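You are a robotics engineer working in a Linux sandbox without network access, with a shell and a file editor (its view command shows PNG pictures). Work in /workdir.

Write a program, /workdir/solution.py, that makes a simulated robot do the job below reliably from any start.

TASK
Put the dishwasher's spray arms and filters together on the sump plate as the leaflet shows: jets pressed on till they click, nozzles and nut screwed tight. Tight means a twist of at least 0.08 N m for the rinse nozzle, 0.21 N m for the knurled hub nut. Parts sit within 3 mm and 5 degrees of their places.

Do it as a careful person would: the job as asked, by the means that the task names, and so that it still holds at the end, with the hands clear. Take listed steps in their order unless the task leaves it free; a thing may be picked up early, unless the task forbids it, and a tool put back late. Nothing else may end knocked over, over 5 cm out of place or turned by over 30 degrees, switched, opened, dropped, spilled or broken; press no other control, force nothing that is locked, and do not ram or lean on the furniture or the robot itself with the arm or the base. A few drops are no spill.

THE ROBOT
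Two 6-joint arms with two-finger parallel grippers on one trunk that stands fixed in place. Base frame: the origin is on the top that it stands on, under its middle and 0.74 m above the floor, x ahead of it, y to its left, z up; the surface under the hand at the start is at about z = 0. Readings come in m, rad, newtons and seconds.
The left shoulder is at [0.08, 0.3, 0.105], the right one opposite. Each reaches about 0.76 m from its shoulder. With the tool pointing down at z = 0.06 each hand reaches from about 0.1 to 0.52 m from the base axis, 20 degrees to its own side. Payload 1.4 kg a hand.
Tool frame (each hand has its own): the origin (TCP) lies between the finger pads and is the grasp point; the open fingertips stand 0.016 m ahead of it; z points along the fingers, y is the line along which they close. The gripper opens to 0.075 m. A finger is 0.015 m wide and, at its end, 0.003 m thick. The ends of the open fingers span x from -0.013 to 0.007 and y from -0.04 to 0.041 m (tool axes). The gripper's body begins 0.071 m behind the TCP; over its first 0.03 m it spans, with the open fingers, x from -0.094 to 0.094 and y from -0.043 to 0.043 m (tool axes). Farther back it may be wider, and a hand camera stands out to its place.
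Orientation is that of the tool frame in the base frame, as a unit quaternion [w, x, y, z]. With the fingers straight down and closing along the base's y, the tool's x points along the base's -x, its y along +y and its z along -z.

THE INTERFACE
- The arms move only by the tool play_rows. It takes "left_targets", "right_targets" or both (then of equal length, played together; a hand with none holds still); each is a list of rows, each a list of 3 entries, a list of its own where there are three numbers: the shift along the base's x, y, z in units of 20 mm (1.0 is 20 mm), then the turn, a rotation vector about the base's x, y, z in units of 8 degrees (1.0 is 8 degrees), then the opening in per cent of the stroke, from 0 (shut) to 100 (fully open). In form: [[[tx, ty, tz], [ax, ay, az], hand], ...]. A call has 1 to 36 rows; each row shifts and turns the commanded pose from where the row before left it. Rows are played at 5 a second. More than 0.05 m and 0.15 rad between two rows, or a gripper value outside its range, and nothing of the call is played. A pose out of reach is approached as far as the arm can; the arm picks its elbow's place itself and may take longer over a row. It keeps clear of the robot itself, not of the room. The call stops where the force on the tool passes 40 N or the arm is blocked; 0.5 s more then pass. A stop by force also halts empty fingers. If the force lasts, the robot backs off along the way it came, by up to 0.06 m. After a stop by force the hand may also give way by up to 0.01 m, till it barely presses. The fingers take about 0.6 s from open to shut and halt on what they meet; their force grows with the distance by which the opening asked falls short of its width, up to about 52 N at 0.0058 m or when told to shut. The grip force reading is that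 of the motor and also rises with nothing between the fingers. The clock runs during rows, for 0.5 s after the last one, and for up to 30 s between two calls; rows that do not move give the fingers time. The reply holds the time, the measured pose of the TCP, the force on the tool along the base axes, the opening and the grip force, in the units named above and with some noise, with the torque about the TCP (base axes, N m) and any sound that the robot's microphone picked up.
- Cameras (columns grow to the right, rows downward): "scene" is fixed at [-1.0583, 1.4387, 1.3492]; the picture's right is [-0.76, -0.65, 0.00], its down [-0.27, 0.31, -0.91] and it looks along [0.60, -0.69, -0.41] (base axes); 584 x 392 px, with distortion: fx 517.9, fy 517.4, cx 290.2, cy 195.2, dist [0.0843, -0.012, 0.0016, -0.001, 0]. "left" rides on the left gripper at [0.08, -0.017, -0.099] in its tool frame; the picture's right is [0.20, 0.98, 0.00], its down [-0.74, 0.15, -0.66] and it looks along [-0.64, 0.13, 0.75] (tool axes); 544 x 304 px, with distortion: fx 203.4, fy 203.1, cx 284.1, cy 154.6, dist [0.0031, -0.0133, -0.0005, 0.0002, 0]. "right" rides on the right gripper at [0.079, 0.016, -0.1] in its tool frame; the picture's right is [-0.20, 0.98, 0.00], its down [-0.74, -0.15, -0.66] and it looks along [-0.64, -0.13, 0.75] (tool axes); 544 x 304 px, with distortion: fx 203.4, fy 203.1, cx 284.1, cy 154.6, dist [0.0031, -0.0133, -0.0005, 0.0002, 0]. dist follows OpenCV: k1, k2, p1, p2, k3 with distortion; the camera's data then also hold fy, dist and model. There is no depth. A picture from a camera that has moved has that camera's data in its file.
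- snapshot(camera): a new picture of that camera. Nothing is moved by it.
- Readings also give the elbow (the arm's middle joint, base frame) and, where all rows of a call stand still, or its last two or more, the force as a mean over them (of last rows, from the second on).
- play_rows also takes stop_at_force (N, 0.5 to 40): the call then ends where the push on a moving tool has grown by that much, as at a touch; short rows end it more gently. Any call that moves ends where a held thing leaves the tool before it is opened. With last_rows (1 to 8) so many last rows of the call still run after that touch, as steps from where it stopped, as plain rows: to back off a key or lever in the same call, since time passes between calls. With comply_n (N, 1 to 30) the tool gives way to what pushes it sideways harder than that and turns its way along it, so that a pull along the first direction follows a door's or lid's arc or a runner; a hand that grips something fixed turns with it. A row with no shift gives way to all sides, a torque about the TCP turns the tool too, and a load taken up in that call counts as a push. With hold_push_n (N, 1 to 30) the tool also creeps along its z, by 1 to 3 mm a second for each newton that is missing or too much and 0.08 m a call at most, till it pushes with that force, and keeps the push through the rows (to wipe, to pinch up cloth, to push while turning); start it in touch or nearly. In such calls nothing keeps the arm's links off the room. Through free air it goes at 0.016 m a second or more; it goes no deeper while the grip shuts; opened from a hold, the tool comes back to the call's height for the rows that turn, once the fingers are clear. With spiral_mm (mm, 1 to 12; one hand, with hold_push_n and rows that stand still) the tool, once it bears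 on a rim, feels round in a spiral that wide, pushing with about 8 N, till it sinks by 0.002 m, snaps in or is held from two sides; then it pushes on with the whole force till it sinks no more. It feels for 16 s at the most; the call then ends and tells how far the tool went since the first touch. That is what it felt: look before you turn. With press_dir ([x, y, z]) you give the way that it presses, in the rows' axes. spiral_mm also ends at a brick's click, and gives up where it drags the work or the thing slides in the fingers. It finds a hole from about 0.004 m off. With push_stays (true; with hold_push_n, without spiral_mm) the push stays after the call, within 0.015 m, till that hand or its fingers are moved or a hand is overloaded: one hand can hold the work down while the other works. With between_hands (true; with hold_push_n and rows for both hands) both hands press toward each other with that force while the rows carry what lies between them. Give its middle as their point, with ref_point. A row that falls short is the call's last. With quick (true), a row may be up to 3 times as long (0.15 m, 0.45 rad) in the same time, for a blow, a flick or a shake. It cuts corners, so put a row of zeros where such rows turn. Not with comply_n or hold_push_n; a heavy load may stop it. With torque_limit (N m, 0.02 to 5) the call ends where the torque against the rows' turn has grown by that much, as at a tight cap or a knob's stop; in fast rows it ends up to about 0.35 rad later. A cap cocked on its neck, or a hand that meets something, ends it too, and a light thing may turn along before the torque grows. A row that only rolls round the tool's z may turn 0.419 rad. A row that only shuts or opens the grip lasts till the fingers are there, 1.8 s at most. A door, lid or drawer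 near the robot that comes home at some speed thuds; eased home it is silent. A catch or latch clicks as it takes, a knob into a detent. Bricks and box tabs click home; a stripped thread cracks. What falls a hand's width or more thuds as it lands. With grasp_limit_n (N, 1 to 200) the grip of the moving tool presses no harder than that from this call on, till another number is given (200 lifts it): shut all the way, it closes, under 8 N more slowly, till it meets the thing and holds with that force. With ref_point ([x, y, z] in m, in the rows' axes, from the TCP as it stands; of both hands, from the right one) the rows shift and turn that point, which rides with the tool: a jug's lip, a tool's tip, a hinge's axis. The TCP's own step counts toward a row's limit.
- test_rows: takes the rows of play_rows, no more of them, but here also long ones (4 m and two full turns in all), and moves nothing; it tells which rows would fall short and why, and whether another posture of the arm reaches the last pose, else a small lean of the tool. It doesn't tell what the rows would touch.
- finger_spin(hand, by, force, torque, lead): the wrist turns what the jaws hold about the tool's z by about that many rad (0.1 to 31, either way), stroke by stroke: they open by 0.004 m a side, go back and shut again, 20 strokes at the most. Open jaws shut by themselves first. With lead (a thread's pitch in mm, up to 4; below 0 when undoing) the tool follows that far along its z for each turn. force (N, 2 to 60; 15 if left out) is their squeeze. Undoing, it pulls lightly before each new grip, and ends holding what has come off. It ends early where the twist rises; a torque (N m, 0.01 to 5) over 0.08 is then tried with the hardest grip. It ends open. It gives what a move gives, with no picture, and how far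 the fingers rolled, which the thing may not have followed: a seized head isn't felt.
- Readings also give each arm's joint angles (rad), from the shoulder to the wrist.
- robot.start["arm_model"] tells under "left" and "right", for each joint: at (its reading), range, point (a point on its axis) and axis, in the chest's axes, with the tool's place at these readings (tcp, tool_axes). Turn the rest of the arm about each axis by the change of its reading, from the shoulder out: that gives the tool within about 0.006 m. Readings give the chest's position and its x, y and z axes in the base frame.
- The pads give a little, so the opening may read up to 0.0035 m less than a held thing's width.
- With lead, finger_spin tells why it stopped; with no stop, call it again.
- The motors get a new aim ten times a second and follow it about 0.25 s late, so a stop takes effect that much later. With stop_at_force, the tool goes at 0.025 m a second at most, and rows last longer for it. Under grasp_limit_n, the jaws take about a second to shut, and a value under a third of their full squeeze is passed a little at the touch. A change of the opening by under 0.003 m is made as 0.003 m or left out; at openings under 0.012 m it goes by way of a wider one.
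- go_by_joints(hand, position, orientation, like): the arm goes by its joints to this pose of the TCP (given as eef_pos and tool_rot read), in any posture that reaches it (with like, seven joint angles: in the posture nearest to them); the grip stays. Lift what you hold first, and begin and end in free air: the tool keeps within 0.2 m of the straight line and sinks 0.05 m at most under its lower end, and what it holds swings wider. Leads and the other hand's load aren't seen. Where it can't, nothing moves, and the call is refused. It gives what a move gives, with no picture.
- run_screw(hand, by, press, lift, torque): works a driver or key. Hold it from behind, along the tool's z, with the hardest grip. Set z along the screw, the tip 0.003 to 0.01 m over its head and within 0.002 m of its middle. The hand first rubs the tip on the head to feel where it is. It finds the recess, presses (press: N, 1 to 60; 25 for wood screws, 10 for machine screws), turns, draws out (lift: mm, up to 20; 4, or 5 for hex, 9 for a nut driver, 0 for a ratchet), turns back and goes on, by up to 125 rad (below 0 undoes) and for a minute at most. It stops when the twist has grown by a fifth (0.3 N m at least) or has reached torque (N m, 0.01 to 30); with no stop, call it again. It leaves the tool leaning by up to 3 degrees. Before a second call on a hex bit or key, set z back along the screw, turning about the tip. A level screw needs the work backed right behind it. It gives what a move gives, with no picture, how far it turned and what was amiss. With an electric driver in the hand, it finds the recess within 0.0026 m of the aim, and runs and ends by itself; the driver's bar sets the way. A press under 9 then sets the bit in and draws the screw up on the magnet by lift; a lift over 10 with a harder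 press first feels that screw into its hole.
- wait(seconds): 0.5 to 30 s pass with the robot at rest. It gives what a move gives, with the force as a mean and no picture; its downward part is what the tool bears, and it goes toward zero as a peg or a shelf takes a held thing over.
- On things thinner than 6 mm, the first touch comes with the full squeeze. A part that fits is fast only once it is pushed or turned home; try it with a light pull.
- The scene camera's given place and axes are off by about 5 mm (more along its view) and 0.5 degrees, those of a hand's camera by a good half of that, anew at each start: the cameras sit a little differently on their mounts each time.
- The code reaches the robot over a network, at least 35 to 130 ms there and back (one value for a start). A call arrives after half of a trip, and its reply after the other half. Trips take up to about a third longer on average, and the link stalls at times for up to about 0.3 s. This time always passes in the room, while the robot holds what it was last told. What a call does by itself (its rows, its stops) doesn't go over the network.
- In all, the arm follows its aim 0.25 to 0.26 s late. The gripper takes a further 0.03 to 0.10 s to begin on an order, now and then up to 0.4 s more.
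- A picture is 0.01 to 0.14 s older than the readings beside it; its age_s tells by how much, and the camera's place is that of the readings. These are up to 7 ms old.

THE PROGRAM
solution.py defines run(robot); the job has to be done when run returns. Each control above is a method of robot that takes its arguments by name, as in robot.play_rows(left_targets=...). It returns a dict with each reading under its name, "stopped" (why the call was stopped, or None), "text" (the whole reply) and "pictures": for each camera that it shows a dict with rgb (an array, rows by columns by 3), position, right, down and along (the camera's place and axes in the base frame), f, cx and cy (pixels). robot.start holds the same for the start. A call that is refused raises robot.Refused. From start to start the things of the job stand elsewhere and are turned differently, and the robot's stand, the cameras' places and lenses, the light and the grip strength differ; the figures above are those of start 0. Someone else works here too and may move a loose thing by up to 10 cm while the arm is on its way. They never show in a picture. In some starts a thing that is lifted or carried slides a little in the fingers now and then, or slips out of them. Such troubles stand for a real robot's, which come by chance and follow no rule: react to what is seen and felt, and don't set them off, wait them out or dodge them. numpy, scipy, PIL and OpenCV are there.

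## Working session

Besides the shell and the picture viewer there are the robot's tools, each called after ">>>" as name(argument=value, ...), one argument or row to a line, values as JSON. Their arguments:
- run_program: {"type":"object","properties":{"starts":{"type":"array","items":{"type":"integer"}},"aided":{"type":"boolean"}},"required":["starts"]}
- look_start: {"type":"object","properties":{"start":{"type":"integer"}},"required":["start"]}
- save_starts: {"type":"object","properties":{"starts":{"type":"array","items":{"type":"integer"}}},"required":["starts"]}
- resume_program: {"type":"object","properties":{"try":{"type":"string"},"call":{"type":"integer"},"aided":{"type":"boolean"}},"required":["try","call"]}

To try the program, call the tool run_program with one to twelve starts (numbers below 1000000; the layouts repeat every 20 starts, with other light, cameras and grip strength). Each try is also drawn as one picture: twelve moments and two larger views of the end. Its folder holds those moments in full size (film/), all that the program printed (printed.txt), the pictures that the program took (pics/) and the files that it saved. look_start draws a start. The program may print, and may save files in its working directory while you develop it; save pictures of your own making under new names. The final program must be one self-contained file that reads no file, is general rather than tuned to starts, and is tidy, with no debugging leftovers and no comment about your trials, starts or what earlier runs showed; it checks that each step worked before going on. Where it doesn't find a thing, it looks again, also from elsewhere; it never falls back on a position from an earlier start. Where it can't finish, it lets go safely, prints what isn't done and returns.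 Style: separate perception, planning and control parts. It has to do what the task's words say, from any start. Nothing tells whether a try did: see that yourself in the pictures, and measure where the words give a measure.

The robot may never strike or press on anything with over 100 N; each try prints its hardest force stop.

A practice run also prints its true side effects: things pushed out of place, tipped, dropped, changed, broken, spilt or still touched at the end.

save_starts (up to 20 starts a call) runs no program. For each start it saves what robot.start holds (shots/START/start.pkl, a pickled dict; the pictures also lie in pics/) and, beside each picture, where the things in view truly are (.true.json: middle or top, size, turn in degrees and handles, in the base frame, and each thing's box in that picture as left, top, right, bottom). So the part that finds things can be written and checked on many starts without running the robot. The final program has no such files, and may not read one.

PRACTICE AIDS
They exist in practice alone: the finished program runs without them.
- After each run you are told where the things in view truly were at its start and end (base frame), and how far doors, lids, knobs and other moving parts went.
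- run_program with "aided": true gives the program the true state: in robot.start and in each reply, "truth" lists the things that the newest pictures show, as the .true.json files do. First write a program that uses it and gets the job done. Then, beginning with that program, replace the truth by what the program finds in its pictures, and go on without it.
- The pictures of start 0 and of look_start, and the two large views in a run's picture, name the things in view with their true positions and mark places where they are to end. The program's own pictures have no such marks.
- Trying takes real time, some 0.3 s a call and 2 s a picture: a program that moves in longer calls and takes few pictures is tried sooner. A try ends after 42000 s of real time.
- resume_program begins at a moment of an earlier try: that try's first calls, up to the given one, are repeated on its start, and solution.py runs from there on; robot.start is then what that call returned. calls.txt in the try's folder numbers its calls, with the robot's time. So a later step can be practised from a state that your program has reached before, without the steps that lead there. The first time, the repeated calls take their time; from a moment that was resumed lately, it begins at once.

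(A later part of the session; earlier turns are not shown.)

```bash
cd /workdir; wc -l src/*; cat solution.py; ls runs 2>/dev/null | tail; ls
```

```text
   106 src/10_geometry.py
    70 src/15_kinematics.py
   259 src/20_shapes.py
    98 src/30_picture.py
   338 src/40_scene.py
   248 src/50_finder.py
   377 src/60_planner.py
   188 src/70_control.py
   152 src/80_station.py
   413 src/85_fitting.py
   216 src/90_job.py
  2465 total
import sys; sys.path.insert(0,'/workdir/dev')
from drops import *
def run(robot): harness(robot,resume=(45,652,27),body=series(12,[.6,.8,.5],[40,60,50],seed=11))
040_start149
040_start151
040_start152
040_start153
040_start154
042_start151
043_start151
044_start27
045_start27
046_start27
build.py
dev
pics
runs
shots
solution.py
src
start0
tmp
```

```bash
cd /workdir; cat src/80_station.py
```

```text
# ======================================================================== the job: looking and getting about

SHIFTED = spread((6, 6, 0), (0, 0, 4))          # how far a thing may have been pushed on the table
TIPPED = spread((1, .5, 1), (.5, 4, 1))         # how far a spray arm may give way under a part
SLID = spread((3, .1, 3), (.3, 5, .3))          # how far a part may have slid between the pads


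class Station:
    """The two arms, and what they know of the things on the table."""

    MIDDLE = np.array([310., 0, 0])     # of the table between the two arms

    def __init__(self, robot):
        self.scene = Scene(robot.start)
        self.link, self.planner = Link(robot, self.scene), Planner(self.scene)
        self.arms = {side: Arm(self.link, side) for side in self.scene.hands}
        self.spray_seats = []
        for side, hand in self.scene.hands.items():
            self.scene.observe(Picture(robot.start['pictures'][side]), hand)

    def go(self, arm, goal):
        arm.travel(self.planner.path(arm.hand, arm.posture_for(goal, None)))
        if length(arm.tool[:3, 3] - goal[:3, 3]) > 20:
            raise Trouble('the %s arm did not get to its goal' % arm.side)

    def tries_to_go(self, arm, goal):
        """Goes to the goal if it can, and returns whether it got there."""
        try:
            self.go(arm, goal)
        except Trouble:
            return False
        return True

    def park(self, arm):
        """Takes a hand out to its own side, clear of the work."""
        outward = np.sign(arm.kinematics.base[1])
        goal = tool_pose(arm.kinematics.base + [120, 150 * outward, 95], 50 * DEG * outward, 20 * DEG)
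        if length(arm.tool[:3, 3] - goal[:3, 3]) > 30:
            self.go(arm, goal)

    def other(self, side):
        return self.arms['left' if side == 'right' else 'right']

    def use(self, side):
        """One arm, once the other is out of its way."""
        self.park(self.other(side))
        return self.arms[side]

    def look(self, arm, attempts=1):
        """Takes a picture and fits the scene to it."""
        picture = self.link.picture(arm.side)
        self.scene.observe(picture, arm.hand, attempts)
        return picture

    def shows(self, picture, arm, thing, deviation):
        """Whether the picture bears out that the thing is in its place, or within the deviation of it."""
        if thing.fit < .27:
            self.scene.reconsider(picture, arm.hand, thing, deviation)
        return thing.fit > .17

    def level(self, seat, turn=0., doubt=5.):
        """Takes the spray arm on this seat to lie level, and to have turned by about so much."""
        where = upright(*seat.local[:3, 3], yaw_of(seat.part.local) + turn)
        self.scene.put(seat.part, seat.on, where, spread(.3, (.3, .3, doubt)))

    def shows_spray_arm(self, picture, arm, seat):
        """Whether the picture shows the spray arm on this seat, however far it has turned."""
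        if seat.part.fit < .33 or not seat.part.seen:
            view, turns = View(picture, arm.hand, seat.part.place, 0), np.arange(-90, 90, 1.5) * DEG
            before, fit, where = self.scene.remember(), seat.part.fit * bool(seat.part.seen), seat.part.pose()
            matches, shares = np.transpose([view.rate(seat.shape, upright(*where[:3, 3], yaw_of(where) + turn))
                                            for turn in turns])
            self.level(seat, turns[np.argmax(matches * shares ** .3 * np.cos(turns / 2))], 2.)
            self.scene.observe(picture, arm.hand, 2)
            if seat.part.fit < max(fit, .22) or not seat.part.seen:
                self.scene.recall(before)
        return seat.part.fit > .22 and seat.part.seen > 0

    def take_in(self, picture, arm):
        """Fits all that is known to a picture from afar. The spray arms may have been turned."""
        seats = [seat for seat in self.spray_seats if seat.part]
        for seat in seats:
            self.level(seat, doubt=2.)
        self.scene.observe(picture, arm.hand, 2)
        for seat in seats:
            if seat.part.seen > .2:
                self.shows_spray_arm(picture, arm, seat)

    def tour(self, arm, point):
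        """Pictures of a point, from one side after another."""
        if arm.opening:
            arm.open(arm.STROKE)
        for goal in self.planner.views(arm.hand, point):
            if self.tries_to_go(arm, goal):
                yield self.link.picture(arm.side)

    def find_base(self, arm, thing, centre, radius, unmoved=False):
        """Finds the plate or a tray, and checks it from a second side."""
        tour = self.tour(arm, centre)
        if not any(anchor(View(picture, arm.hand, centre, radius), thing, unmoved) for picture in islice(tour, 6)):
            raise Trouble('the %s is not to be found' % thing.shape.name)
        for picture in islice(tour, 1):
            self.scene.observe(picture, arm.hand, 2)

    def examine(self, things, targets, count, radius=0):
        """Takes views of each target, a side and a point. Things that these clearly do not show count as lost."""
        views, fits = [], {thing: [] for thing in things}
        for side, point in targets:
            arm = self.use(side)
            for picture in islice(self.tour(arm, point), count):
                self.take_in(picture, arm)
                views.append(View(picture, arm.hand, point, radius))
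                for thing in (thing for thing in things if thing.seen > .6):
                    fits[thing].append(thing.fit)
        for thing in things:
            if len(fits[thing]) > 1 and np.mean(fits[thing]) < .12:
                self.scene.lose(thing)
        return views

    def search(self, things, spots, radius=130, may_have_fallen=True, count=4, least_rating=.2):
        """Looks for missing things around these spots, where they may have pushed others aside."""
        spots = np.multiply(spots, [1, 1, 0])
        nearby = [thing for thing in self.scene.loose if length(spots - thing.place).min() < radius + 50]
        views = self.examine(nearby, [('left' if spot[1] > 0 else 'right', spot) for spot in spots], count, radius)
        identify(self.scene, views, things, may_have_fallen, least_rating)

    def seek(self, things, spots, radius=130, may_have_fallen=True):
        """Searches around these spots, then all over the table, and then again less strictly."""
        elsewhere = [np.array([x, y, 0.]) for x in (220, 400) for y in range(-540, 541, 180)]
        elsewhere.sort(key=lambda point: length(np.array(spots) - point).min())
        searches = [(spots, radius, 4)] + [([point], 130, 3) for point in elsewhere]
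        for least_rating, (centres, radius, count) in product((.2 if may_have_fallen else .24, .14), searches):
            self.search(things, centres, radius, may_have_fallen, count, least_rating)
            things = [thing for thing in things if thing not in self.scene.things]
            if not things:
                return
        raise Trouble('not to be found: ' + ', '.join(thing.shape.name for thing in things))

    def survey(self, plate, parts):
        """Finds the plate, the tray on either side of it, and the parts."""
        trays = []
        for side, outward in (('left', 1), ('right', -1)):
            arm = self.use(side)
            self.find_base(arm, plate, plate.place if trays else self.MIDDLE, 200, unmoved=bool(trays))
            trays.insert(0, Thing(self.scene, TRAY))
            self.find_base(arm, trays[0], plate.place + [0, 310 * outward, 0], 150)
        across = trays[1].place - trays[0].place
        self.scene.fixtures.append((LEAFLET, upright(*trays[0].place + across / 2, np.arctan2(-across[0], across[1]))))
        self.seek(parts, [tray.place for tray in trays], 200, may_have_fallen=False)
        self.planner.unseen.clear()
```

```bash
cd /workdir; cat src/90_job.py; cat src/50_finder.py
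```

```text
# ======================================================================== the job: the leaflet's steps

def leaflet(plate, wash_arm, rinse_arm):
    """The seats, in the order of the leaflet's steps.

    Jets and nozzles come in an order that leaves the hand room to lean and keeps the light rinse arm balanced.
    """
    def on_spindle(shape, z, yaw=0., **more):
        ledges = [top - z for top in (SPINDLE_TOP, SPINDLE_STEP) if top > z]
        return Seat(shape, plate, upright(0, 0, z, yaw), ledges, **more)

    wash, rinse = on_spindle(WASH_ARM, 64, 90 * DEG), on_spindle(RINSE_ARM, 106, 35 * DEG)
    inner, outer = NOZZLE_STUDS
    return [*(Seat(CUP, plate, upright(*place, 8), [12]) for place in SEATS),
            Seat(PIPE, plate, upright(*SOCKET, 8), [18]),
            on_spindle(BUSH, 52, low=8),
            wash,
            *(Seat(JET, wash_arm, upright(side * x, 0, 17.6), [7.7], rest=1, low=1.5, carrier=wash)
              for side in (1, -1) for x in JET_STUDS[::-1]),
            on_spindle(SLEEVE, 82),
            rinse,
            *(Seat(NOZZLE, rinse_arm, upright(x, 0, 13.7), [7.7], rest=2, low=1.5, carrier=rinse)
              for x in (-inner, outer, -outer, inner)),
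            on_spindle(COLLAR, 121),
            on_spindle(NUT, 129, rest=8, low=3)]


class Job:
    """Works through the leaflet, and repeats whatever fails its check."""

    TRIES = 10
    TRUE = 1 * DEG  # how nearly a spray arm should point the right way
    PLAY = 2.8      # how far loose fingers move before the part between them follows

    def __init__(self, robot):
        self.station = Station(robot)
        self.scene, self.planner = self.station.scene, self.station.planner
        self.plate, wash_arm, rinse_arm = (Thing(self.scene, shape) for shape in (PLATE, WASH_ARM, RINSE_ARM))
        self.seats, self.plans_tried = leaflet(self.plate, wash_arm, rinse_arm), []
        self.parts = [{WASH_ARM: wash_arm, RINSE_ARM: rinse_arm}.get(seat.shape) or Thing(self.scene, seat.shape)
                      for seat in self.seats]
        self.spray_seats = self.station.spray_seats = [seat for seat in self.seats if seat.shape in SPRAY_ARMS]

    def persist(self, step, seat):
        """Tries a step until it works; before each new try, what has gone missing is found again."""
        self.plans_tried = []
        for tries_left in reversed(range(self.TRIES)):
            try:
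                self.find_missing(seat.shape)
                return step(seat)
            except Trouble as trouble:
                if not tries_left:
                    raise
                print('Trying again, because %s.' % trouble)
                if isinstance(trouble, Moved):
                    side = 'left' if self.plate.place[1] > 0 else 'right'
                    self.station.find_base(self.station.use(side), self.plate, self.plate.place, 130)

    def find_missing(self, needed):
        """Looks for each part that is no longer where it was; for one of the needed shape, until it is found."""
        for part in self.parts:
            if part not in self.scene.things:
                for seat in self.seats:
                    if seat.part is part:
                        seat.clear()
                (self.station.seek if part.shape is needed else self.station.search)([part], [part.place])

    def spare(self, shape):
        """The parts of this shape that are still to be fitted, and whose places are known."""
        parts = [part for part in self.scene.loose if part.shape is shape]
        if not parts:
            raise Trouble('no %s is in sight' % shape.name)
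        return parts

    def choose(self, plans, purpose):
        """The best of the plans; those like one that has failed count for less."""
        if not plans:
            raise Trouble('no hand can ' + purpose)
        self.plans_tried.append(min(plans, key=lambda plan: plan.cost + sum(map(plan.resembles, self.plans_tried))))
        return self.plans_tried[-1]

    def stand_up(self, part, seat):
        """Moves a part that cannot be taken for its seat as it lies to a free spot, and finds it there."""
        fitting = Fitting(self.station, self.choose(self.planner.pickups(part), 'pick up the ' + part.shape.name), seat)
        try:
            fitting.take()
            if upturned(part):
                fitting.hand_over()
        finally:
            fitting.leave()
        self.find_missing(part.shape)

    def fill(self, seat):
        """Brings a part to the seat, unless one is on it already. A part that gives trouble is first moved."""
        if seat.part:
            return
        if seat.carrier and abs(seat.carrier.misalignment) > 15 * DEG:
            self.align(seat.carrier)
        parts = self.spare(seat.shape)
        plans = self.planner.bringings(parts, seat)
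        if not plans or len(self.plans_tried) % 5 == 4:
            self.stand_up(parts[len(self.plans_tried) % len(parts)], seat)
            plans = self.planner.bringings(self.spare(seat.shape), seat)
        fitting = Fitting(self.station, self.choose(plans, 'bring the %s to its seat' % seat.shape.name), seat)
        try:
            fitting.take()
            fitting.insert()
        finally:
            fitting.leave()
        fitting.confirm()

    def fasten(self, seat):
        """Presses or screws the part on, with the hand that does it best."""
        self.fill(seat)
        if seat.fastened:
            return
        plan = self.choose(self.planner.fastenings(seat), 'fasten the %s' % seat.shape.name)
        fitting = Fitting(self.station, plan, seat)
        try:
            fitting.take()
            if seat.shape is JET:
                fitting.press()
            else:
                print('The %s is tight at %.2f N m.' % (seat.shape.name, fitting.screw()))
        finally:
            fitting.let_go()
        fitting.confirm()

    def align(self, seat):
        """Turns a spray arm until it points as the leaflet shows, with the fingers loosely around its last part."""
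        ends = [other for other in self.seats if other.carrier is seat and other.fastened]
        ends = sorted(ends, key=lambda end: -abs(end.local[0, 3]))[:2]
        for _ in range(4 + int(abs(seat.misalignment) / (20 * DEG))):
            if abs(seat.misalignment) < self.TRUE or not ends:
                return
            plans = self.planner.nudges(ends, seat.part.place, np.clip(seat.misalignment, -20 * DEG, 20 * DEG))
            if not plans:
                break
            self.nudge(seat, min(plans, key=lambda plan: plan.cost))
        if abs(seat.misalignment) > 3 * DEG:
            raise Trouble('the %s does not point the right way' % seat.shape.name)

    def nudge(self, seat, plan):
        """Turns the spray arm on this seat toward where it should point, and looks at the result."""
        arm, grip = self.station.use(plan.side), GRIPS[plan.part.shape]

        def around(rise=0.):
            return shifted(grip.tools(plan.part.pose(), plan.taking, plan.lean), rise * UP)

        arm.open(grip.opening)
        self.station.go(arm, around(30))
        if not self.station.shows_spray_arm(self.station.look(arm), arm, seat):
            raise Moved('the %s is not where it was' % seat.shape.name)
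        try:
            arm.glide(around(20))
            self.station.look(arm)
            arm.glide(around(2))
            arm.settle(around(2), .8, 3)
            arm.open(2 * plan.part.shape.reach + 2)
            angle = np.clip(seat.misalignment, -20 * DEG, 20 * DEG)
            play = np.sign(angle) * self.PLAY / abs(plan.part.local[0, 3])
            arm.follow([turned(around(2), seat.part.place, turn * UP)
                        for turn in np.linspace(0, angle + play, int(abs(angle) / DEG) + 4)[1:]])
            self.station.level(seat, angle, 3.)
        finally:
            arm.open(grip.opening)
            arm.lift(25)
        self.station.look(arm, 2)

    def inspect(self):
        """Looks the work over from both sides. Notes how the spray arms point, and which parts are gone."""
        targets = [(side, self.plate.place + 60 * UP) for side in self.station.arms]
        self.station.examine([seat.part for seat in self.seats if seat.part], targets, 2)
        for seat in self.seats:
            if seat.part not in self.scene.things:
                seat.clear()

    def assemble(self):
        """Fits all the parts, and goes over the work until it passes the inspection."""
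        self.station.survey(self.plate, self.parts)
        for round_ in range(5):
            for seat in (seat for seat in self.seats if not seat.fastened):
                if seat.shape in (SLEEVE, COLLAR):
                    self.persist(self.align, self.spray_seats[seat.shape is COLLAR])
                self.persist(self.fill, seat)
                self.persist(self.fasten, seat)
            self.inspect()
            if all(seat.fastened for seat in self.seats):
                if all(abs(seat.misalignment) < self.TRUE * (1.2 + round_ / 2) for seat in self.spray_seats):
                    return
                for seat in self.spray_seats:
                    self.persist(self.align, seat)
        raise Trouble('the work does not stay as the leaflet shows')

    def withdraw(self):
        """Takes both hands clear of the work."""
        for arm in self.station.arms.values():
            try:
                self.station.park(arm)
            except Trouble as trouble:
                print('A hand stays where it is, because %s.' % trouble)


def run(robot):
    """Does the job; where that proves impossible, lets go and tells what is left."""
    job = Job(robot)
    try:
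        job.assemble()
        print('Everything is fitted.')
    except Trouble as trouble:
        print('Stopped, because %s.' % trouble)
        undone = [seat.shape.name for seat in job.seats if not seat.fastened]
        print('Not done: %s.' % (', '.join(undone) or 'pointing the spray arms'))
    job.withdraw()


# ======================================================================== perception: finding things

class View:
    """A picture of what lies within the radius of a point, searched for shapes that rest on the floor."""

    TILE = 120.     # within so wide a square a shape's outline changes little
    LARGE = 40.     # a shape that reaches farther from its middle is sought more coarsely

    def __init__(self, picture, hand, centre, radius):
        self.scene, self.picture, self.hand, self.centre, self.radius = hand.scene, picture, hand, centre, radius
        self._camera, self._tool = (inverse(hand.base.pose()) @ frame.pose() for frame in (hand.camera, hand.tool))
        self._fingers = hand.fingers.shape

    @property
    def camera(self):
        return self.hand.base.pose() @ self._camera

    @property
    def fingers(self):
        return self._fingers, self.hand.base.pose() @ self._tool

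    def shows(self, points):
        points = transform(inverse(self.camera), points)
        return self.picture.contains(self.picture.project(points)) & (length(points[..., :2]) < 1.6 * points[..., 2])

    def _outline(self, shape, where, pivot, count):
        """Some of the edges that the shape shows at this pose, and its coloured patch, from the pivot."""
        eye = transform(inverse(where), self.camera[:3, 3])
        edges = shape.edges(eye)
        edges = edges[~shape.hides(eye, edges[:, :3] - eye)]
        edges = edges[np.linspace(0, len(edges) - 1, min(count, len(edges))).astype(int)]
        points, patch = (transform(where, each) - pivot for each in (edges[:, :3], shape.patch))
        return [each.astype(np.float32) for each in (points, edges[:, 3:] @ where[:3, :3].T, patch)]

    def _scores(self, outline, colour, places, yaws, level):
        """How well an outline matches, with its pivot at each of these places and turned by each of the yaws."""
        view = inverse(self.camera)
        turns = view[:3, :3] @ Rotation.from_rotvec(yaws[:, None] * UP).as_matrix()
        turns = np.swapaxes(turns, 1, 2).astype(np.float32)
        origins = transform(view, places)[:, None].astype(np.float32)
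        points, stretches, patch = (each @ turns for each in outline)
        pixels = self.picture.project(points + origins)
        along = self.picture.project(points + origins + .2 * stretches) - pixels
        matches = self.picture.support(pixels, along[..., ::-1] * [1, -1], level).mean(1)
        return matches * (.25 + .75 * self.picture.has_colour(self.picture.project(patch + origins), colour).mean(1))

    def _sweep(self, shape, rest, span, period, places):
        """Scores the shape at places that lie close together, in all its turns: rows of score, place and turn."""
        large, centre = span > self.LARGE, places.mean(0)
        bearings = np.arctan2(*(np.vstack([places, centre]) - self.camera[:3, 3]).T[1::-1])
        swing = (bearings[:-1] - bearings[-1]) * (not large)
        for yaw in np.arange(0, period, np.clip(5 / span, 4 * DEG, 20 * DEG)):
            outline = self._outline(shape, upright(*centre, yaw) @ rest, centre, 90 if large else 50)
            yield np.c_[self._scores(outline, shape.colour, places, swing, 1 + large), places, yaw + swing]

    def polish(self, shape, where):
        """The best pose near a rough one, at the same height and tilt."""
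        outline, best = self._outline(shape, where, where[:3, 3], 150), np.r_[where[:3, 3], 0]
        span = length(outline[0][:, :2]).max()
        size = np.array([1, 1, 0, bool(shape.period or tilt_of(where) > .1) / span]) * (4 if span > self.LARGE else 1.5)
        for level, scale in ((1, 1), (1, .6), (0, .4), (0, .2)):
            trials = best + self.scene.random.standard_normal((120, 4)) * size * scale
            scores = self._scores(outline, shape.colour, trials[:, :3], trials[:, 3], level)
            best = trials[np.argsort(-scores)[:6]].mean(0)
        return moved(where, best[:3] - where[:3, 3], best[3] * UP)

    def rate(self, shape, where, screens=()):
        """How well, from about 0 to 1, the shape matches at this pose, and how much of it can be seen there."""
        sight = Sight(self.picture, self.camera, shape, where, [self.fingers, *screens])
        patch = transform(where, shape.patch)
        patch = patch[self.shows(patch) & ~self.fingers[0].hides(*Sight.rays(self.camera, self.fingers[1], patch))]
        colours = self.picture.has_colour(self.picture.project(transform(inverse(self.camera), patch)), shape.colour)
        return sight.match(self.picture, sight.points) * min(1, .2 + colours.sum() / max(len(colours), 1)), sight.share

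    def find(self, shape, count, tilt=0.):
        """The likeliest poses of the shape, if it rests at this tilt."""
        rest, period = shape.lying(tilt), 2 * np.pi if tilt else shape.period or 1e-3
        span = length(transform(rest, shape.points)[:, :2]).max()
        steps = np.arange(-self.radius, self.radius + 1, 7. if span > self.LARGE else 2.)
        places = np.stack(np.meshgrid(steps, steps, 0), -1).reshape(-1, 3)
        places = self.scene.floor(self.centre + places[length(places) <= self.radius]) * [1, 1, shape not in FLOORS]
        places = places[self.shows(places + shape.middle)]
        if shape.colour != 'grey':
            patch = transform(rest, shape.patch[::2]) * (UP if period > 2 else 1)
            pixels = self.picture.project(transform(inverse(self.camera), places[:, None] + patch))
            places = places[self.picture.has_colour(pixels, shape.colour).mean(1) > .3]
        tiles = np.floor((places - self.centre) / self.TILE + .5) @ [100, 1, 0]
        sweeps = (self._sweep(shape, rest, span, period, places[tiles == tile]) for tile in np.unique(tiles))
        grid = np.vstack([np.zeros((0, 5))] + [rows[rows[:, 0] > .08] for sweep in sweeps for rows in sweep])
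        found = []
        while len(grid) and len(found) < count:
            best = grid[grid[:, 0].argmax(), 1:]
            found.append(self.polish(shape, upright(*best) @ rest))
            turned = np.abs(wrap(grid[:, 4] - best[3], period)) * span
            grid = grid[np.maximum(length(grid[:, 1:4] - best[:3]), turned) > min(span, 16)]
        return found


def triangulate(shape, where, first, views, screens):
    """The pose that best matches all views, from one that the first view shows but for its distance and slant."""
    middle = transform(where, shape.middle)
    ray = (first.camera[:3, 3] - middle) / length(first.camera[:3, 3] - middle)
    along, size = np.outer(ray, ray), min(shape.reach + 15, 60) / 60
    mean, covariance = np.r_[10 * size * ray, 0, 0, 0], np.zeros((6, 6))
    covariance[:3, :3] = (4 ** 2 * np.eye(3) + 18 ** 2 * along) * size ** 2
    covariance[3:, 3:] = (12 ** 2 * np.eye(3) - 11 ** 2 * along) * DEG ** 2
    for level in (1 + int(size > .8), 1, 0):
        sights = [Sight(view.picture, view.camera, shape, where, [view.fingers, *screens]) for view in views]
        for count in (600, 300, 300, 300):
            trials = first.scene.random.multivariate_normal(mean, covariance, count)

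            def tried(own_points):
                points = transform(where, own_points)
                return points + trials[:, None, :3] + np.cross(trials[:, None, 3:], points - middle)

            scores = 5 * (tried(shape.points[::2])[..., 2].min(1) + 2).clip(None, 0)     # it cannot sink into the table
            for view, sight in zip(views, sights):
                every = slice(0, None, 1 + len(sight.points) // 100)
                pixels = view.picture.project(transform(inverse(view.camera), tried(sight.own_points[every])))
                scores += view.picture.support(pixels, sight.normals[every], level) @ sight.weights[every] * every.step
            best = trials[np.argsort(-scores)[:20]]
            mean, covariance = best.mean(0), np.cov(best.T) + .15 * covariance
        where = pose(place=mean[:3]) @ turned(where, middle, mean[3:])
        middle, mean, covariance = middle + mean[:3], np.zeros(6), 2 * covariance
    return where


def studs_evidence(shape, where, views, screens):
    """How clearly the views show the studs of a spray arm, or the knob of a cup, at this pose."""
    studs = Shape('studs', shape.colour, [solid for solid in shape.solids[1:] if isinstance(solid, Round)], shape.patch)
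    matches, shares = np.transpose([view.rate(studs, where, [(shape, where), *screens]) for view in views])
    return matches @ shares / (shares.sum() + .2)


def right_way_up(shape, where, views, screens):
    """The pose, or that pose turned over: the two faces of a spray arm or a cup differ only by the studs."""
    if shape not in (*SPRAY_ARMS, CUP) or abs(where[2, 2]) < .5:
        return where
    over = where @ turned(np.eye(4), shape.solids[0].points().mean(0), [np.pi, 0, 0])
    down, up = sorted((where, over), key=lambda each: each[2, 2])
    return up if studs_evidence(shape, up, views, screens) > .06 else down


def overlaps(shape, where, other, there, depth=.5):
    """Whether two shapes at these poses would reach into each other by more than the depth."""
    if length(where[:3, 3] - there[:3, 3]) > np.hypot(shape.reach, shape.height) + np.hypot(other.reach, other.height):
        return False
    if length(transform(where, shape.middle) - transform(there, other.middle)) < 8:
        return True
    inner = transform(inverse(there) @ where, np.vstack([shape.points * [.8, .8, 1], shape.patch]))
    outer = transform(inverse(where) @ there, np.vstack([other.points * [.8, .8, 1], other.patch]))
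    return min(other.distance(inner).min(), shape.distance(outer).min()) < -depth


def anchor(view, thing, unmoved):
    """Finds the plate or a tray in one picture, and by it the camera's place. Returns whether it is sure.

    A thing that is unmoved since the other hand saw it also tells how the two arms stand to each other.
    """
    scene, hand, shape = view.scene, view.hand, thing.shape
    others = [(other.shape, other.pose()) for other in scene.things if other.shape in FLOORS and other is not thing]
    poses = [where for where in view.find(shape, 10)
             if not any(overlaps(shape, where, *other) for other in others)]
    before, deviation, results = scene.remember(), spread((12, 12, .1), (.05, .05, 4)), []
    for where in sorted(poses, key=lambda where: -np.prod(view.rate(shape, where)))[:6]:
        miss = untwist(inverse(thing.pose()) @ where)
        if unmoved and length(miss[:2]) < 45 and abs(miss[5]) < 8 * DEG:
            scene.constrain(thing, hand.camera, deviation + spread((0, 0, 99), (99, 99, 0)), miss)
        else:
            scene.stand(thing, where, deviation, hand.camera)
        for attempts in (2, 1):
            scene.observe(view.picture, hand, attempts)
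        if thing.fit > .43 and thing.seen > .55:
            results.append((thing.fit * np.sqrt(thing.seen), scene.remember()))
        scene.recall(before)
    if results:
        scene.recall(max(results, key=lambda result: result[0])[1])
    return bool(results)


class Find:
    """A pose that a shape may have, rated over all the views that show it. It stands on the floor, or has fallen."""

    def __init__(self, shape, where, views, screens, fallen):
        self.shape, self.fallen, sightings = shape, fallen, []
        for view in views:
            if view.shows(transform(where, shape.patch)).any():
                there = view.polish(shape, where)
                match, share = view.rate(shape, there, screens)
                nearness = min(1, 330 / length(view.camera[:3, 3] - there[:3, 3]))
                sightings.append((match, (share * nearness) ** 2, there, view.hand))
        evidence = sum(weight for _, weight, *_ in sightings)
        self.rating = sum(match * weight for match, weight, *_ in sightings) / (evidence + .5) * (.85 if fallen else 1)
        *_, self.pose, self.hand = max(sightings, key=lambda each: each[0] * each[1], default=(where, None))

    def is_within(self, shape, where):
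        """Whether it lies inside something else, as the leaflet's drawings of the parts do."""
        return shape.distance(transform(inverse(where) @ self.pose, [self.shape.middle]))[0] < 0

    def enter(self, scene, thing):
        turn = min(15, 200 / self.shape.reach) * bool(self.shape.period)
        deviation = spread(2.5, 4) if self.fallen else spread((2.5, 2.5, .3), (.1, .1, turn + .01))
        scene.stand(thing, self.pose, deviation, self.hand.base)


def standing_finds(views, shape, count, known):
    """Where the shape may stand upright, clear of the known shapes and poses."""
    poses = []
    for where in (where for view in views for where in view.find(shape, count + 5)):
        again = any(length(where[:3, 3] - there[:3, 3]) < 6 and
                    abs(wrap(yaw_of(where) - yaw_of(there), shape.period or 1e-3)) * shape.reach < 6 for there in poses)
        if not again and not any(overlaps(shape, where, *other) for other in known):
            poses.append(where)
    return [Find(shape, where, views, known, False) for where in poses]


def fallen_finds(views, shape, count, known):
    """Where the shape may lie at any tilt, clear of the known shapes but for small ones that it would push aside."""
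    finds, obstacles = [], [(other, there) for other, there in known if other.reach > shape.reach / 4]
    for view, tilt in product(views, resting_tilts(shape)):
        poses = sorted(view.find(shape, count + 7, tilt), key=lambda where: -np.prod(view.rate(shape, where, known)))
        for where in (triangulate(shape, where, view, views, known) for where in poses[:count + 2]):
            if not any(overlaps(shape, where, *other, 4) for other in obstacles):
                finds.append(Find(shape, where, views, known, True))
    return finds


def identify(scene, views, things, may_have_fallen, least_rating):
    """Enters into the scene those of the missing things that the views show, each at a place of its own."""
    known = [(thing.shape, thing.pose()) for thing in scene.things if thing.shape is not TRAY]
    shapes, finds, places = [thing.shape for thing in things], [], {}
    for shape in dict.fromkeys(shapes):
        finds += standing_finds(views, shape, shapes.count(shape), known)
        finds += fallen_finds(views, shape, shapes.count(shape), known) if may_have_fallen else []
    finds = [find for find in finds if not any(find.is_within(*fixture) for fixture in scene.fixtures)]
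    for find in sorted(finds, key=lambda find: -find.rating):
        best = next((best for best in places if overlaps(find.shape, find.pose, best.shape, best.pose)), find)
        places.setdefault(best, {}).setdefault(find.shape, find)
    places = list(places.values())
    ratings = np.array([[place[shape].rating if shape in place else 0 for place in places] for shape in shapes])
    for row, column in zip(*linear_sum_assignment(ratings, maximize=True)):
        if ratings[row, column] > least_rating:
            find = places[column][shapes[row]]
            if may_have_fallen:
                find.pose = right_way_up(find.shape, find.pose, views, known)
            find.enter(scene, things[row])
```

```bash
cd /workdir; cat src/85_fitting.py
```

```text
# ======================================================================== the job: fitting one part

class Moved(Trouble):
    """The plate is not where it was."""


class Fitting:
    """One hand takes one part, brings it to its seat and fastens it there."""

    AIMS = ((0, 0), (0, 0), (0, 0), (-1.5, 0), (1.5, 0), (0, 1.2), (0, -1.2), (-3, 0), (3, 0))     # ahead and aside
    SEEMS_NEARER = 1.4  # a small part's outline shows slightly too large

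    def __init__(self, station, plan, seat):
        self.station, self.scene, self.arm = station, station.scene, station.use(plan.side)
        self.plan, self.part, self.seat, self.grip = plan, plan.part, seat, plan.grip
        self.clicks, self.ways_back = station.link.clicks, []

    @property
    def rise(self):
        """How far above its seat the part is."""
        return transform(inverse(self.seat.pose()), self.part.place)[2]

    @property
    def held(self):
        return self.part.parent is self.arm.hand.tool

    def _grasping(self, heading, rise=0.):
        return shifted(self.grip.tools(self.part.pose(), heading, self.plan.lean), rise * UP)

    def _holding(self, rise, aim=(0, 0, 0)):
        """The tool's pose at which the part that it holds stands over its seat."""
        where = self.seat.pose() @ upright(*np.add(aim, rise * UP))
        turn = self.plan.fitting + self.plan.swing - heading_of(where @ inverse(self.part.local))
        turn -= wrap(turn, np.pi) * (self.part.shape in SPRAY_ARMS)
        return where @ upright(yaw=turn) @ inverse(self.part.local)

    def _look_at_seat(self):
        station, seat, picture = self.station, self.seat, self.station.look(self.arm)
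        if not (station.shows_spray_arm(picture, self.arm, seat.carrier) if seat.carrier else
                station.shows(picture, self.arm, seat.on, SHIFTED)):
            raise Moved('the %s is not where it was' % seat.on.shape.name)
        return picture

    def _note_touch(self):
        """What the seat is on may have moved; a spray arm as far as the fingers have carried a part on it."""
        if self.seat.carrier:
            x, y, _ = transform(inverse(self.seat.on.pose()), transform(self.arm.tool, PAD))
            self.station.level(self.seat.carrier, np.arctan(y / x) * (self.part is self.seat.part))
        else:
            self.scene.loosen(self.seat.on, SHIFTED / 12)

    def _check_part(self):
        """Makes sure that the part, and what stands around it, is where it was."""
        picture = self._look_at_seat() if self.part is self.seat.part else self.station.look(self.arm)
        near = [thing for thing in self.scene.loose
                if thing.seen > .75 and length(thing.place - self.part.place) < 110 and thing.fit < .1]
        for thing in dict.fromkeys([self.part] + near):
            if not self.station.shows(picture, self.arm, thing, SHIFTED):
                self.scene.lose(thing)
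                raise Trouble('the %s is not where it was' % thing.shape.name)

    def _shut(self):
        self.arm.shut()
        if not self.grip.gaps[0] < self.arm.hand.gap < self.grip.gaps[1]:
            raise Trouble('the fingers did not get hold of the %s' % self.part.shape.name)

    def _look_at_grip(self, viewer):
        """Finds, with the viewer's camera, where the part is in the shut fingers. Returns how far it has rolled.

        That it is midway between the fingers tells how far away it is.
        """
        scene, part, tool = self.scene, self.part, self.arm.hand.tool
        picture, before, results = self.station.link.picture(viewer.side), scene.remember(), []
        centre = self.grip.centre(transform(inverse(part.pose()), transform(tool.pose(), PAD)))
        rolls = self.grip.rolls(part, tool.pose())
        for roll in rolls:
            part.local = part.local @ turned(np.eye(4), centre, [roll, 0, 0])
            scene.loosen(part, self.grip.upset, axes=pose(place=centre))
            aside = transform(inverse(tool.pose()) @ part.pose(), centre)[1]
            scene.constrain(tool, part, spread((99, self.grip.centring, 99), 99), np.array([0, aside, 0, 0, 0, 0]))
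            scene.observe(picture, viewer.hand, min(len(rolls), 3))
            merit = part.fit * np.sqrt(part.seen) * np.cos(roll / 4)
            if len(rolls) > 1:
                view, fingers = View(picture, viewer.hand, part.place, 0), (self.arm.hand.fingers.shape, tool.pose())
                merit += 1.5 * studs_evidence(part.shape, part.pose(), [view], [fingers])
            results.append((merit, roll, scene.remember()))
            scene.recall(before)
        _, roll, after = max(results, key=lambda result: result[0])
        scene.recall(after)
        return roll

    def _deepen(self, distance):
        """Takes the held part to be so much farther from the camera than it seems."""
        part, camera = self.part, self.arm.hand.camera
        ray = transform(inverse(part.pose()), camera.place)
        part.local = part.local @ pose(place=-distance * ray / length(ray))
        self.scene.constrain(part, camera, spread(.4, 99))

    def take(self):
        """Closes in on the part by sight, grips it, and measures how it sits in the fingers."""
        arm, part = self.arm, self.part
        turn = self.plan.taking - yaw_of(part.pose())

        def grasp(rise=0.):
            return self._grasping(yaw_of(part.pose()) + turn if self.grip.period else self.plan.taking, rise)

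        arm.open(self.grip.opening)
        self.station.go(arm, grasp(25 if part is self.seat.part else 30))
        self._check_part()
        if self.station.planner.clearance(arm.hand, grasp(1.5)[None], self.grip.opening, [part])[0] < -.5:
            raise Trouble('there is no room to take the %s' % part.shape.name)
        above = self.grip.depth(part.shape) + 5
        arm.glide(grasp(above))
        self._check_part()
        arm.settle(grasp(above), 1.2, 3)
        if arm.glide(grasp())[2] > 7:
            raise Trouble('the fingers met something beside the %s' % part.shape.name)
        for again in (True, True, False):
            arm.settle(grasp(), .8, 4)
            self._shut()
            self._look_at_grip(arm)
            if not again or length(transform(arm.tool, PAD) - transform(grasp(), PAD)) < self.grip.slack:
                break
            arm.open(self.grip.opening)
        self.scene.reparent(part, arm.hand.tool)
        self._deepen(self.SEEMS_NEARER * (part.shape not in (CUP, PIPE)))
        self.ways_back = [arm.tool]

    def _allow_for_sliding(self, picture):
        self.scene.reconsider(picture, self.arm.hand, self.part, SLID, inverse(self.part.local) @ pose(place=PAD))

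    def _check_approach(self):
        """Makes sure of the seat, and of how the part sits in the fingers."""
        if self.arm.hand.gap < self.grip.width - 4:
            raise Trouble('the %s slipped out of the fingers' % self.part.shape.name)
        self._allow_for_sliding(self._look_at_seat())

    def _felt_rise(self):
        """The rise of the part once it has been lowered. A spray arm may have given way under it."""
        before = self.scene.remember()
        if self.seat.carrier:
            self.scene.loosen(self.seat.on, TIPPED)
            self.station.look(self.arm, 2)
        rise = self.rise
        self.scene.recall(before)
        return rise

    def _feel_round(self, rise, aim):
        angles = np.linspace(0, 4 * np.pi, 21)[1:]
        circle = np.minimum(angles / 3, 2.2)[:, None] * np.c_[np.cos(angles), np.sin(angles), 0 * angles]
        self.arm.follow([self._holding(rise, aim + step) for step in [*circle, circle[-1] / 2, np.zeros(3)]])

    def _hover(self, rise, aim):
        self.arm.glide(self._holding(rise, aim), 4.)
        for _ in range(1 + (self.part.shape is NOZZLE)):
            self.station.look(self.arm)
            self.arm.settle(self._holding(rise, aim), tries=5)

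    def _start_thread(self):
        """Gives the part a short turn, so that its thread takes hold."""
        turns = np.linspace(0, -Thread.START, 7)[1:]
        self.arm.follow([turned(self._holding(self.seat.low), self.part.place, turn * UP) for turn in turns])
        self.seat.turned = Thread.START

    def _holds_against_pull(self):
        self.arm.relax()
        start = self.arm.tool
        self.arm.glide(shifted(start, 7 * UP), 3., free=False)
        holds = (self.arm.tool - start)[2, 3] < 3.5
        if holds:
            self.arm.glide(start, 3., free=False)
        return holds

    def _pass(self, ledge):
        """Takes the part down past a ledge. Where it catches, that tells how far from the camera it truly is.

        The nut goes too short a way onto the spindle for that to show, so it is tried with a turn and a pull.
        """
        arm, seat = self.arm, self.seat
        below = max(ledge - 9, seat.low)
        for aim in self.AIMS:
            aim = rotation((self.plan.fitting + self.plan.swing - yaw_of(seat.pose())) * UP) @ [*aim, 0]
            self._hover(ledge + 3.5, aim)
            arm.glide(self._holding(below, aim), 3., free=False)
            caught_at = self._felt_rise()
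            if caught_at > (ledge + below) / 2 or seat.shape is NUT:
                self._feel_round(below, aim)
            if seat.shape is NUT:
                self._start_thread()
                if self._holds_against_pull():
                    return
            elif caught_at < (ledge + below) / 2 or self._felt_rise() < (ledge + below) / 2:
                return
            arm.glide(self._holding(ledge + 6, aim), 3., free=False)
            self._note_touch()
            self._check_approach()
            self._deepen(np.clip(caught_at - ledge, -3, 3))
        raise Trouble('the %s does not go onto its seat' % seat.shape.name)

    def insert(self):
        """Carries the part to its seat and lowers it on."""
        arm, seat = self.arm, self.seat
        arm.lift(28)
        self.station.go(arm, self._holding(seat.entry + 12))
        self._check_approach()
        for ledge in seat.ledges:
            self._pass(ledge)
        if seat.shape is NOZZLE:
            self._start_thread()
        elif seat.ledges[-1] - 9 > seat.low:
            arm.glide(self._holding(seat.low), 3., free=False)
            if self.rise > max(seat.low, 0) + 6:
                raise Trouble('the %s jams on its way down' % seat.shape.name)
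        seat.part, seat.fastened = self.part, not seat.rest

    def press(self):
        """Presses a jet on until it clicks. The hand follows the wash arm, which tips under the push."""
        arm, level, support = self.arm, self._holding(self.seat.rest), self.seat.on.pose()
        outward = np.sign(self.seat.local[0, 3])
        tipped = turned(level, transform(support, [12 * outward, 0, 8.5]), 5.5 * DEG * outward * support[:3, 1])
        arm.glide(tipped, 3., free=False)
        drift = np.zeros(3)
        for force in range(6, 37, 3):
            drift = drift * [1, 1, 0] + (transform(arm.tool, PAD) - transform(tipped, PAD)) * [-.5, -.5, 1]
            arm.follow([shifted(tipped, drift)], force)
            if self.station.link.clicks > self.clicks:
                break
        arm.follow([shifted(tipped, drift)], force / 2)
        arm.open(self.grip.width + 4)   # held any longer, the jet could be prised off again
        arm.glide(level, 4., free=False)
        if self.station.link.clicks <= self.clicks:
            raise Trouble('the wash jet did not click on')
        self.seat.fastened = True

    def _arc(self, start, end, step):
        """The tool's poses as it turns about the part, between two angles from the middle of its swing."""
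        return [self._grasping(self.plan.fitting + angle)
                for angle in np.linspace(start, end, int(abs(end - start) / step) + 2)[1:]]

    @property
    def _angle(self):
        return wrap(heading_of(self.arm.tool) - self.plan.fitting)

    def _stroke(self, thread, friction):
        """Turns the part through one swing of the hand, and returns the twist if it has come tight."""
        arm, end = self.arm, -self.plan.swing
        pace = 7.5 if self.seat.turned + 2.4 * self.plan.swing < thread.turn else 3.5
        for _ in range(8):
            try:
                arm.follow(self._arc(self._angle, end, pace * DEG), thread.push, torque_limit=thread.snug)
                return None
            except Snug:
                for count, goal in enumerate(self._arc(self._angle, end - 2 * DEG, thread.step)):
                    arm.follow([goal], thread.push)
                    twist = arm.twist - friction
                    if twist > thread.tight:
                        arm.relax()
                        return twist
                    if count > 4 and twist < thread.snug / 2:
                        break
                else:
                    return None
        return None

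    def _carry_back(self, tolerance):
        """Turns a spray arm, by the part that the fingers hold on it, to where it should point."""
        angle = np.clip(self.seat.carrier.misalignment, -25 * DEG, 25 * DEG) if self.seat.carrier else 0
        if abs(angle) > tolerance:
            turns = np.linspace(0, angle, int(abs(angle) / (3 * DEG)) + 2)[1:]
            self.arm.follow([turned(self.arm.tool, self.seat.on.place, turn * UP) for turn in turns])
            self._note_touch()

    def _regrip(self):
        """Grips the part by two flats as far back in the swing as possible, but not where it has just stopped."""
        arm, swing, stop = self.arm, self.plan.swing, self._angle
        angles = stop + np.arange(-2, 3) * 60 * DEG
        angles = angles[(angles < swing + 6 * DEG) & (angles > min(25 * DEG - swing, stop - DEG))]
        angle = swing if stop < 6 * DEG - swing else max(angles, key=lambda angle: (angle != stop, angle), default=stop)
        arm.open(self.grip.width + 9)
        arm.follow(self._arc(stop, angle, 8 * DEG), free=True)
        self._look_at_seat()
        arm.settle(self._grasping(self.plan.fitting + angle), 1.2, 2)
        self._shut()

    def screw(self):
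        """Screws the part on stroke by stroke until it is tight, and returns the twist that it took.

        A finger that catches on something feels the same, so it has to stop at the same turn in a second grip.
        """
        arm, seat, thread = self.arm, self.seat, THREADS[self.part.shape]
        idle_twists = [.05]
        self._settle_on_seat()
        while seat.turned < 1.5 * thread.turn:
            self._carry_back(4 * DEG)
            start = self._angle
            try:
                twist = self._stroke(thread, np.median(idle_twists))
            finally:
                seat.turned += start - self._angle
            self._note_touch()
            self._settle_on_seat()
            if twist:
                seat.stops = [stop for stop in seat.stops if abs(seat.turned - stop) < 30 * DEG] + [seat.turned]
                seat.fastened = len(seat.stops) > (1 if seat.turned > .85 * thread.turn else 2)
                self._carry_back(DEG)
                if seat.fastened:
                    return twist
                if len(seat.stops) > 1:
                    raise Trouble('the %s jams before it is home' % seat.shape.name)
            else:
                idle_twists.append(arm.twist)
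            self._regrip()
        raise Trouble('the %s does not come tight' % seat.shape.name)

    def _settle_on_seat(self):
        """From now on the part, which the fingers are around, is taken to ride on its seat."""
        share = self.seat.turned / THREADS[self.part.shape].turn if self.part.shape in THREADS else 0
        rise = self.seat.rest * max(1 - share, 0) * (not self.seat.fastened)
        yaw = heading_of(self.arm.tool) if self.part.shape is NOZZLE else yaw_of(self.part.pose())
        yaw = wrap(yaw - yaw_of(self.seat.pose()), self.part.shape.period or 2 * np.pi)
        self.scene.put(self.part, self.seat.on, self.seat.local @ upright(z=rise, yaw=yaw),
                       spread((.3, .3, .5), (.7, .7, 4 * bool(self.grip.period))))

    def let_go(self):
        """Opens the fingers and lifts them clear. A part that is not on its seat has to be found anew."""
        seated = self.part is self.seat.part
        if not seated and self.part in self.scene.things:
            self.scene.lose(self.part)
        self.arm.relax()
        self.arm.open(max(self.grip.width + 9, self.arm.opening))
        if seated:
            if self.held:
                self._settle_on_seat()
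            self._note_touch()
        self.arm.lift(max(self.seat.entry + 8 - max(self.seat.low, 0), 25) if seated else 28)

    def confirm(self):
        """Makes sure that the part sits in its place."""
        picture = self.station.look(self.arm, 2)
        if self.seat.carrier:
            self.station.shows_spray_arm(picture, self.arm, self.seat.carrier)
        elif self.part.shape is not NUT:
            self.scene.reconsider(picture, self.arm.hand, self.part, spread((2, 2, 5), (4, 4, 4)))
            miss = inverse(self.seat.pose()) @ self.part.pose()
            if length(miss[:3, 3]) > 3.5 or tilt_of(miss) > 7 * DEG:
                self.seat.clear()
                self.scene.reparent(self.part, None)
                raise Trouble('the %s does not sit right' % self.part.shape.name)

    def _offer(self, taker):
        """Holds the part out, with the other hand before it. Returns where on the part that hand is to take it."""
        station, part, giver = self.station, self.part, self.arm
        for _ in range(3):
            station.park(taker)
            for giving, hold in islice(station.planner.handovers(giver.hand, taker.hand, part), 6):
                if not giver.empty and station.tries_to_go(giver, giving):
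                    break
            else:
                return None
            station.go(taker, part.pose() @ hold @ pose(place=-60 * UP))
            if abs(self._look_at_grip(taker)) < 15 * DEG:
                return hold
        station.park(taker)
        return None

    def hand_over(self):
        """Passes a spray arm that is held upside down to the other hand, which takes it from its upper side."""
        station, part, taker = self.station, self.part, self.station.other(self.arm.side)
        self.arm.lift(28)
        taker.open(taker.STROKE)
        hold = self._offer(taker)
        if hold is None:
            return

        def grasp(back=0.):
            return part.pose() @ hold @ pose(place=-back * UP)

        for back in (35, 15, 0):
            station.look(taker, 3)
            taker.glide(grasp(back))
        taker.settle(grasp(), 1.5, 3)
        taker.shut()
        if abs(taker.hand.gap - GRIPS[part.shape].width) < 4:
            self.arm, self.grip, self.ways_back = taker, GRIPS[part.shape], []
            self.scene.reparent(part, taker.hand.tool)
        idle = station.other(self.arm.side)
        idle.open(idle.STROKE)
        idle.glide(idle.tool @ pose(place=-45 * UP), free=False)
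        station.park(idle)

    def set_down(self):
        """Stands a part that is still held, and not on its seat, on a free spot or else where it came from."""
        arm, part = self.arm, self.part
        if not self.held or part is self.seat.part:
            return
        on_seat = length(part.place[:2] - self.seat.pose()[:2, 3]) < 15
        arm.shut()
        arm.lift(max(self.seat.entry + 12 - self.rise, 0) if on_seat else 28)
        self._allow_for_sliding(self.station.look(arm))
        for goal in [*self.station.planner.set_downs(arm.hand, part, self.grip.width + 9)[:4], *self.ways_back]:
            if not arm.empty and self.station.tries_to_go(arm, shifted(goal, 28 * UP)):
                self.station.look(arm)
                arm.glide(shifted(goal, -2 * UP), 4., free=False)
                return

    def leave(self):
        """Lets go of the part, but only where it can stay."""
        try:
            self.set_down()
        finally:
            self.let_go()
```

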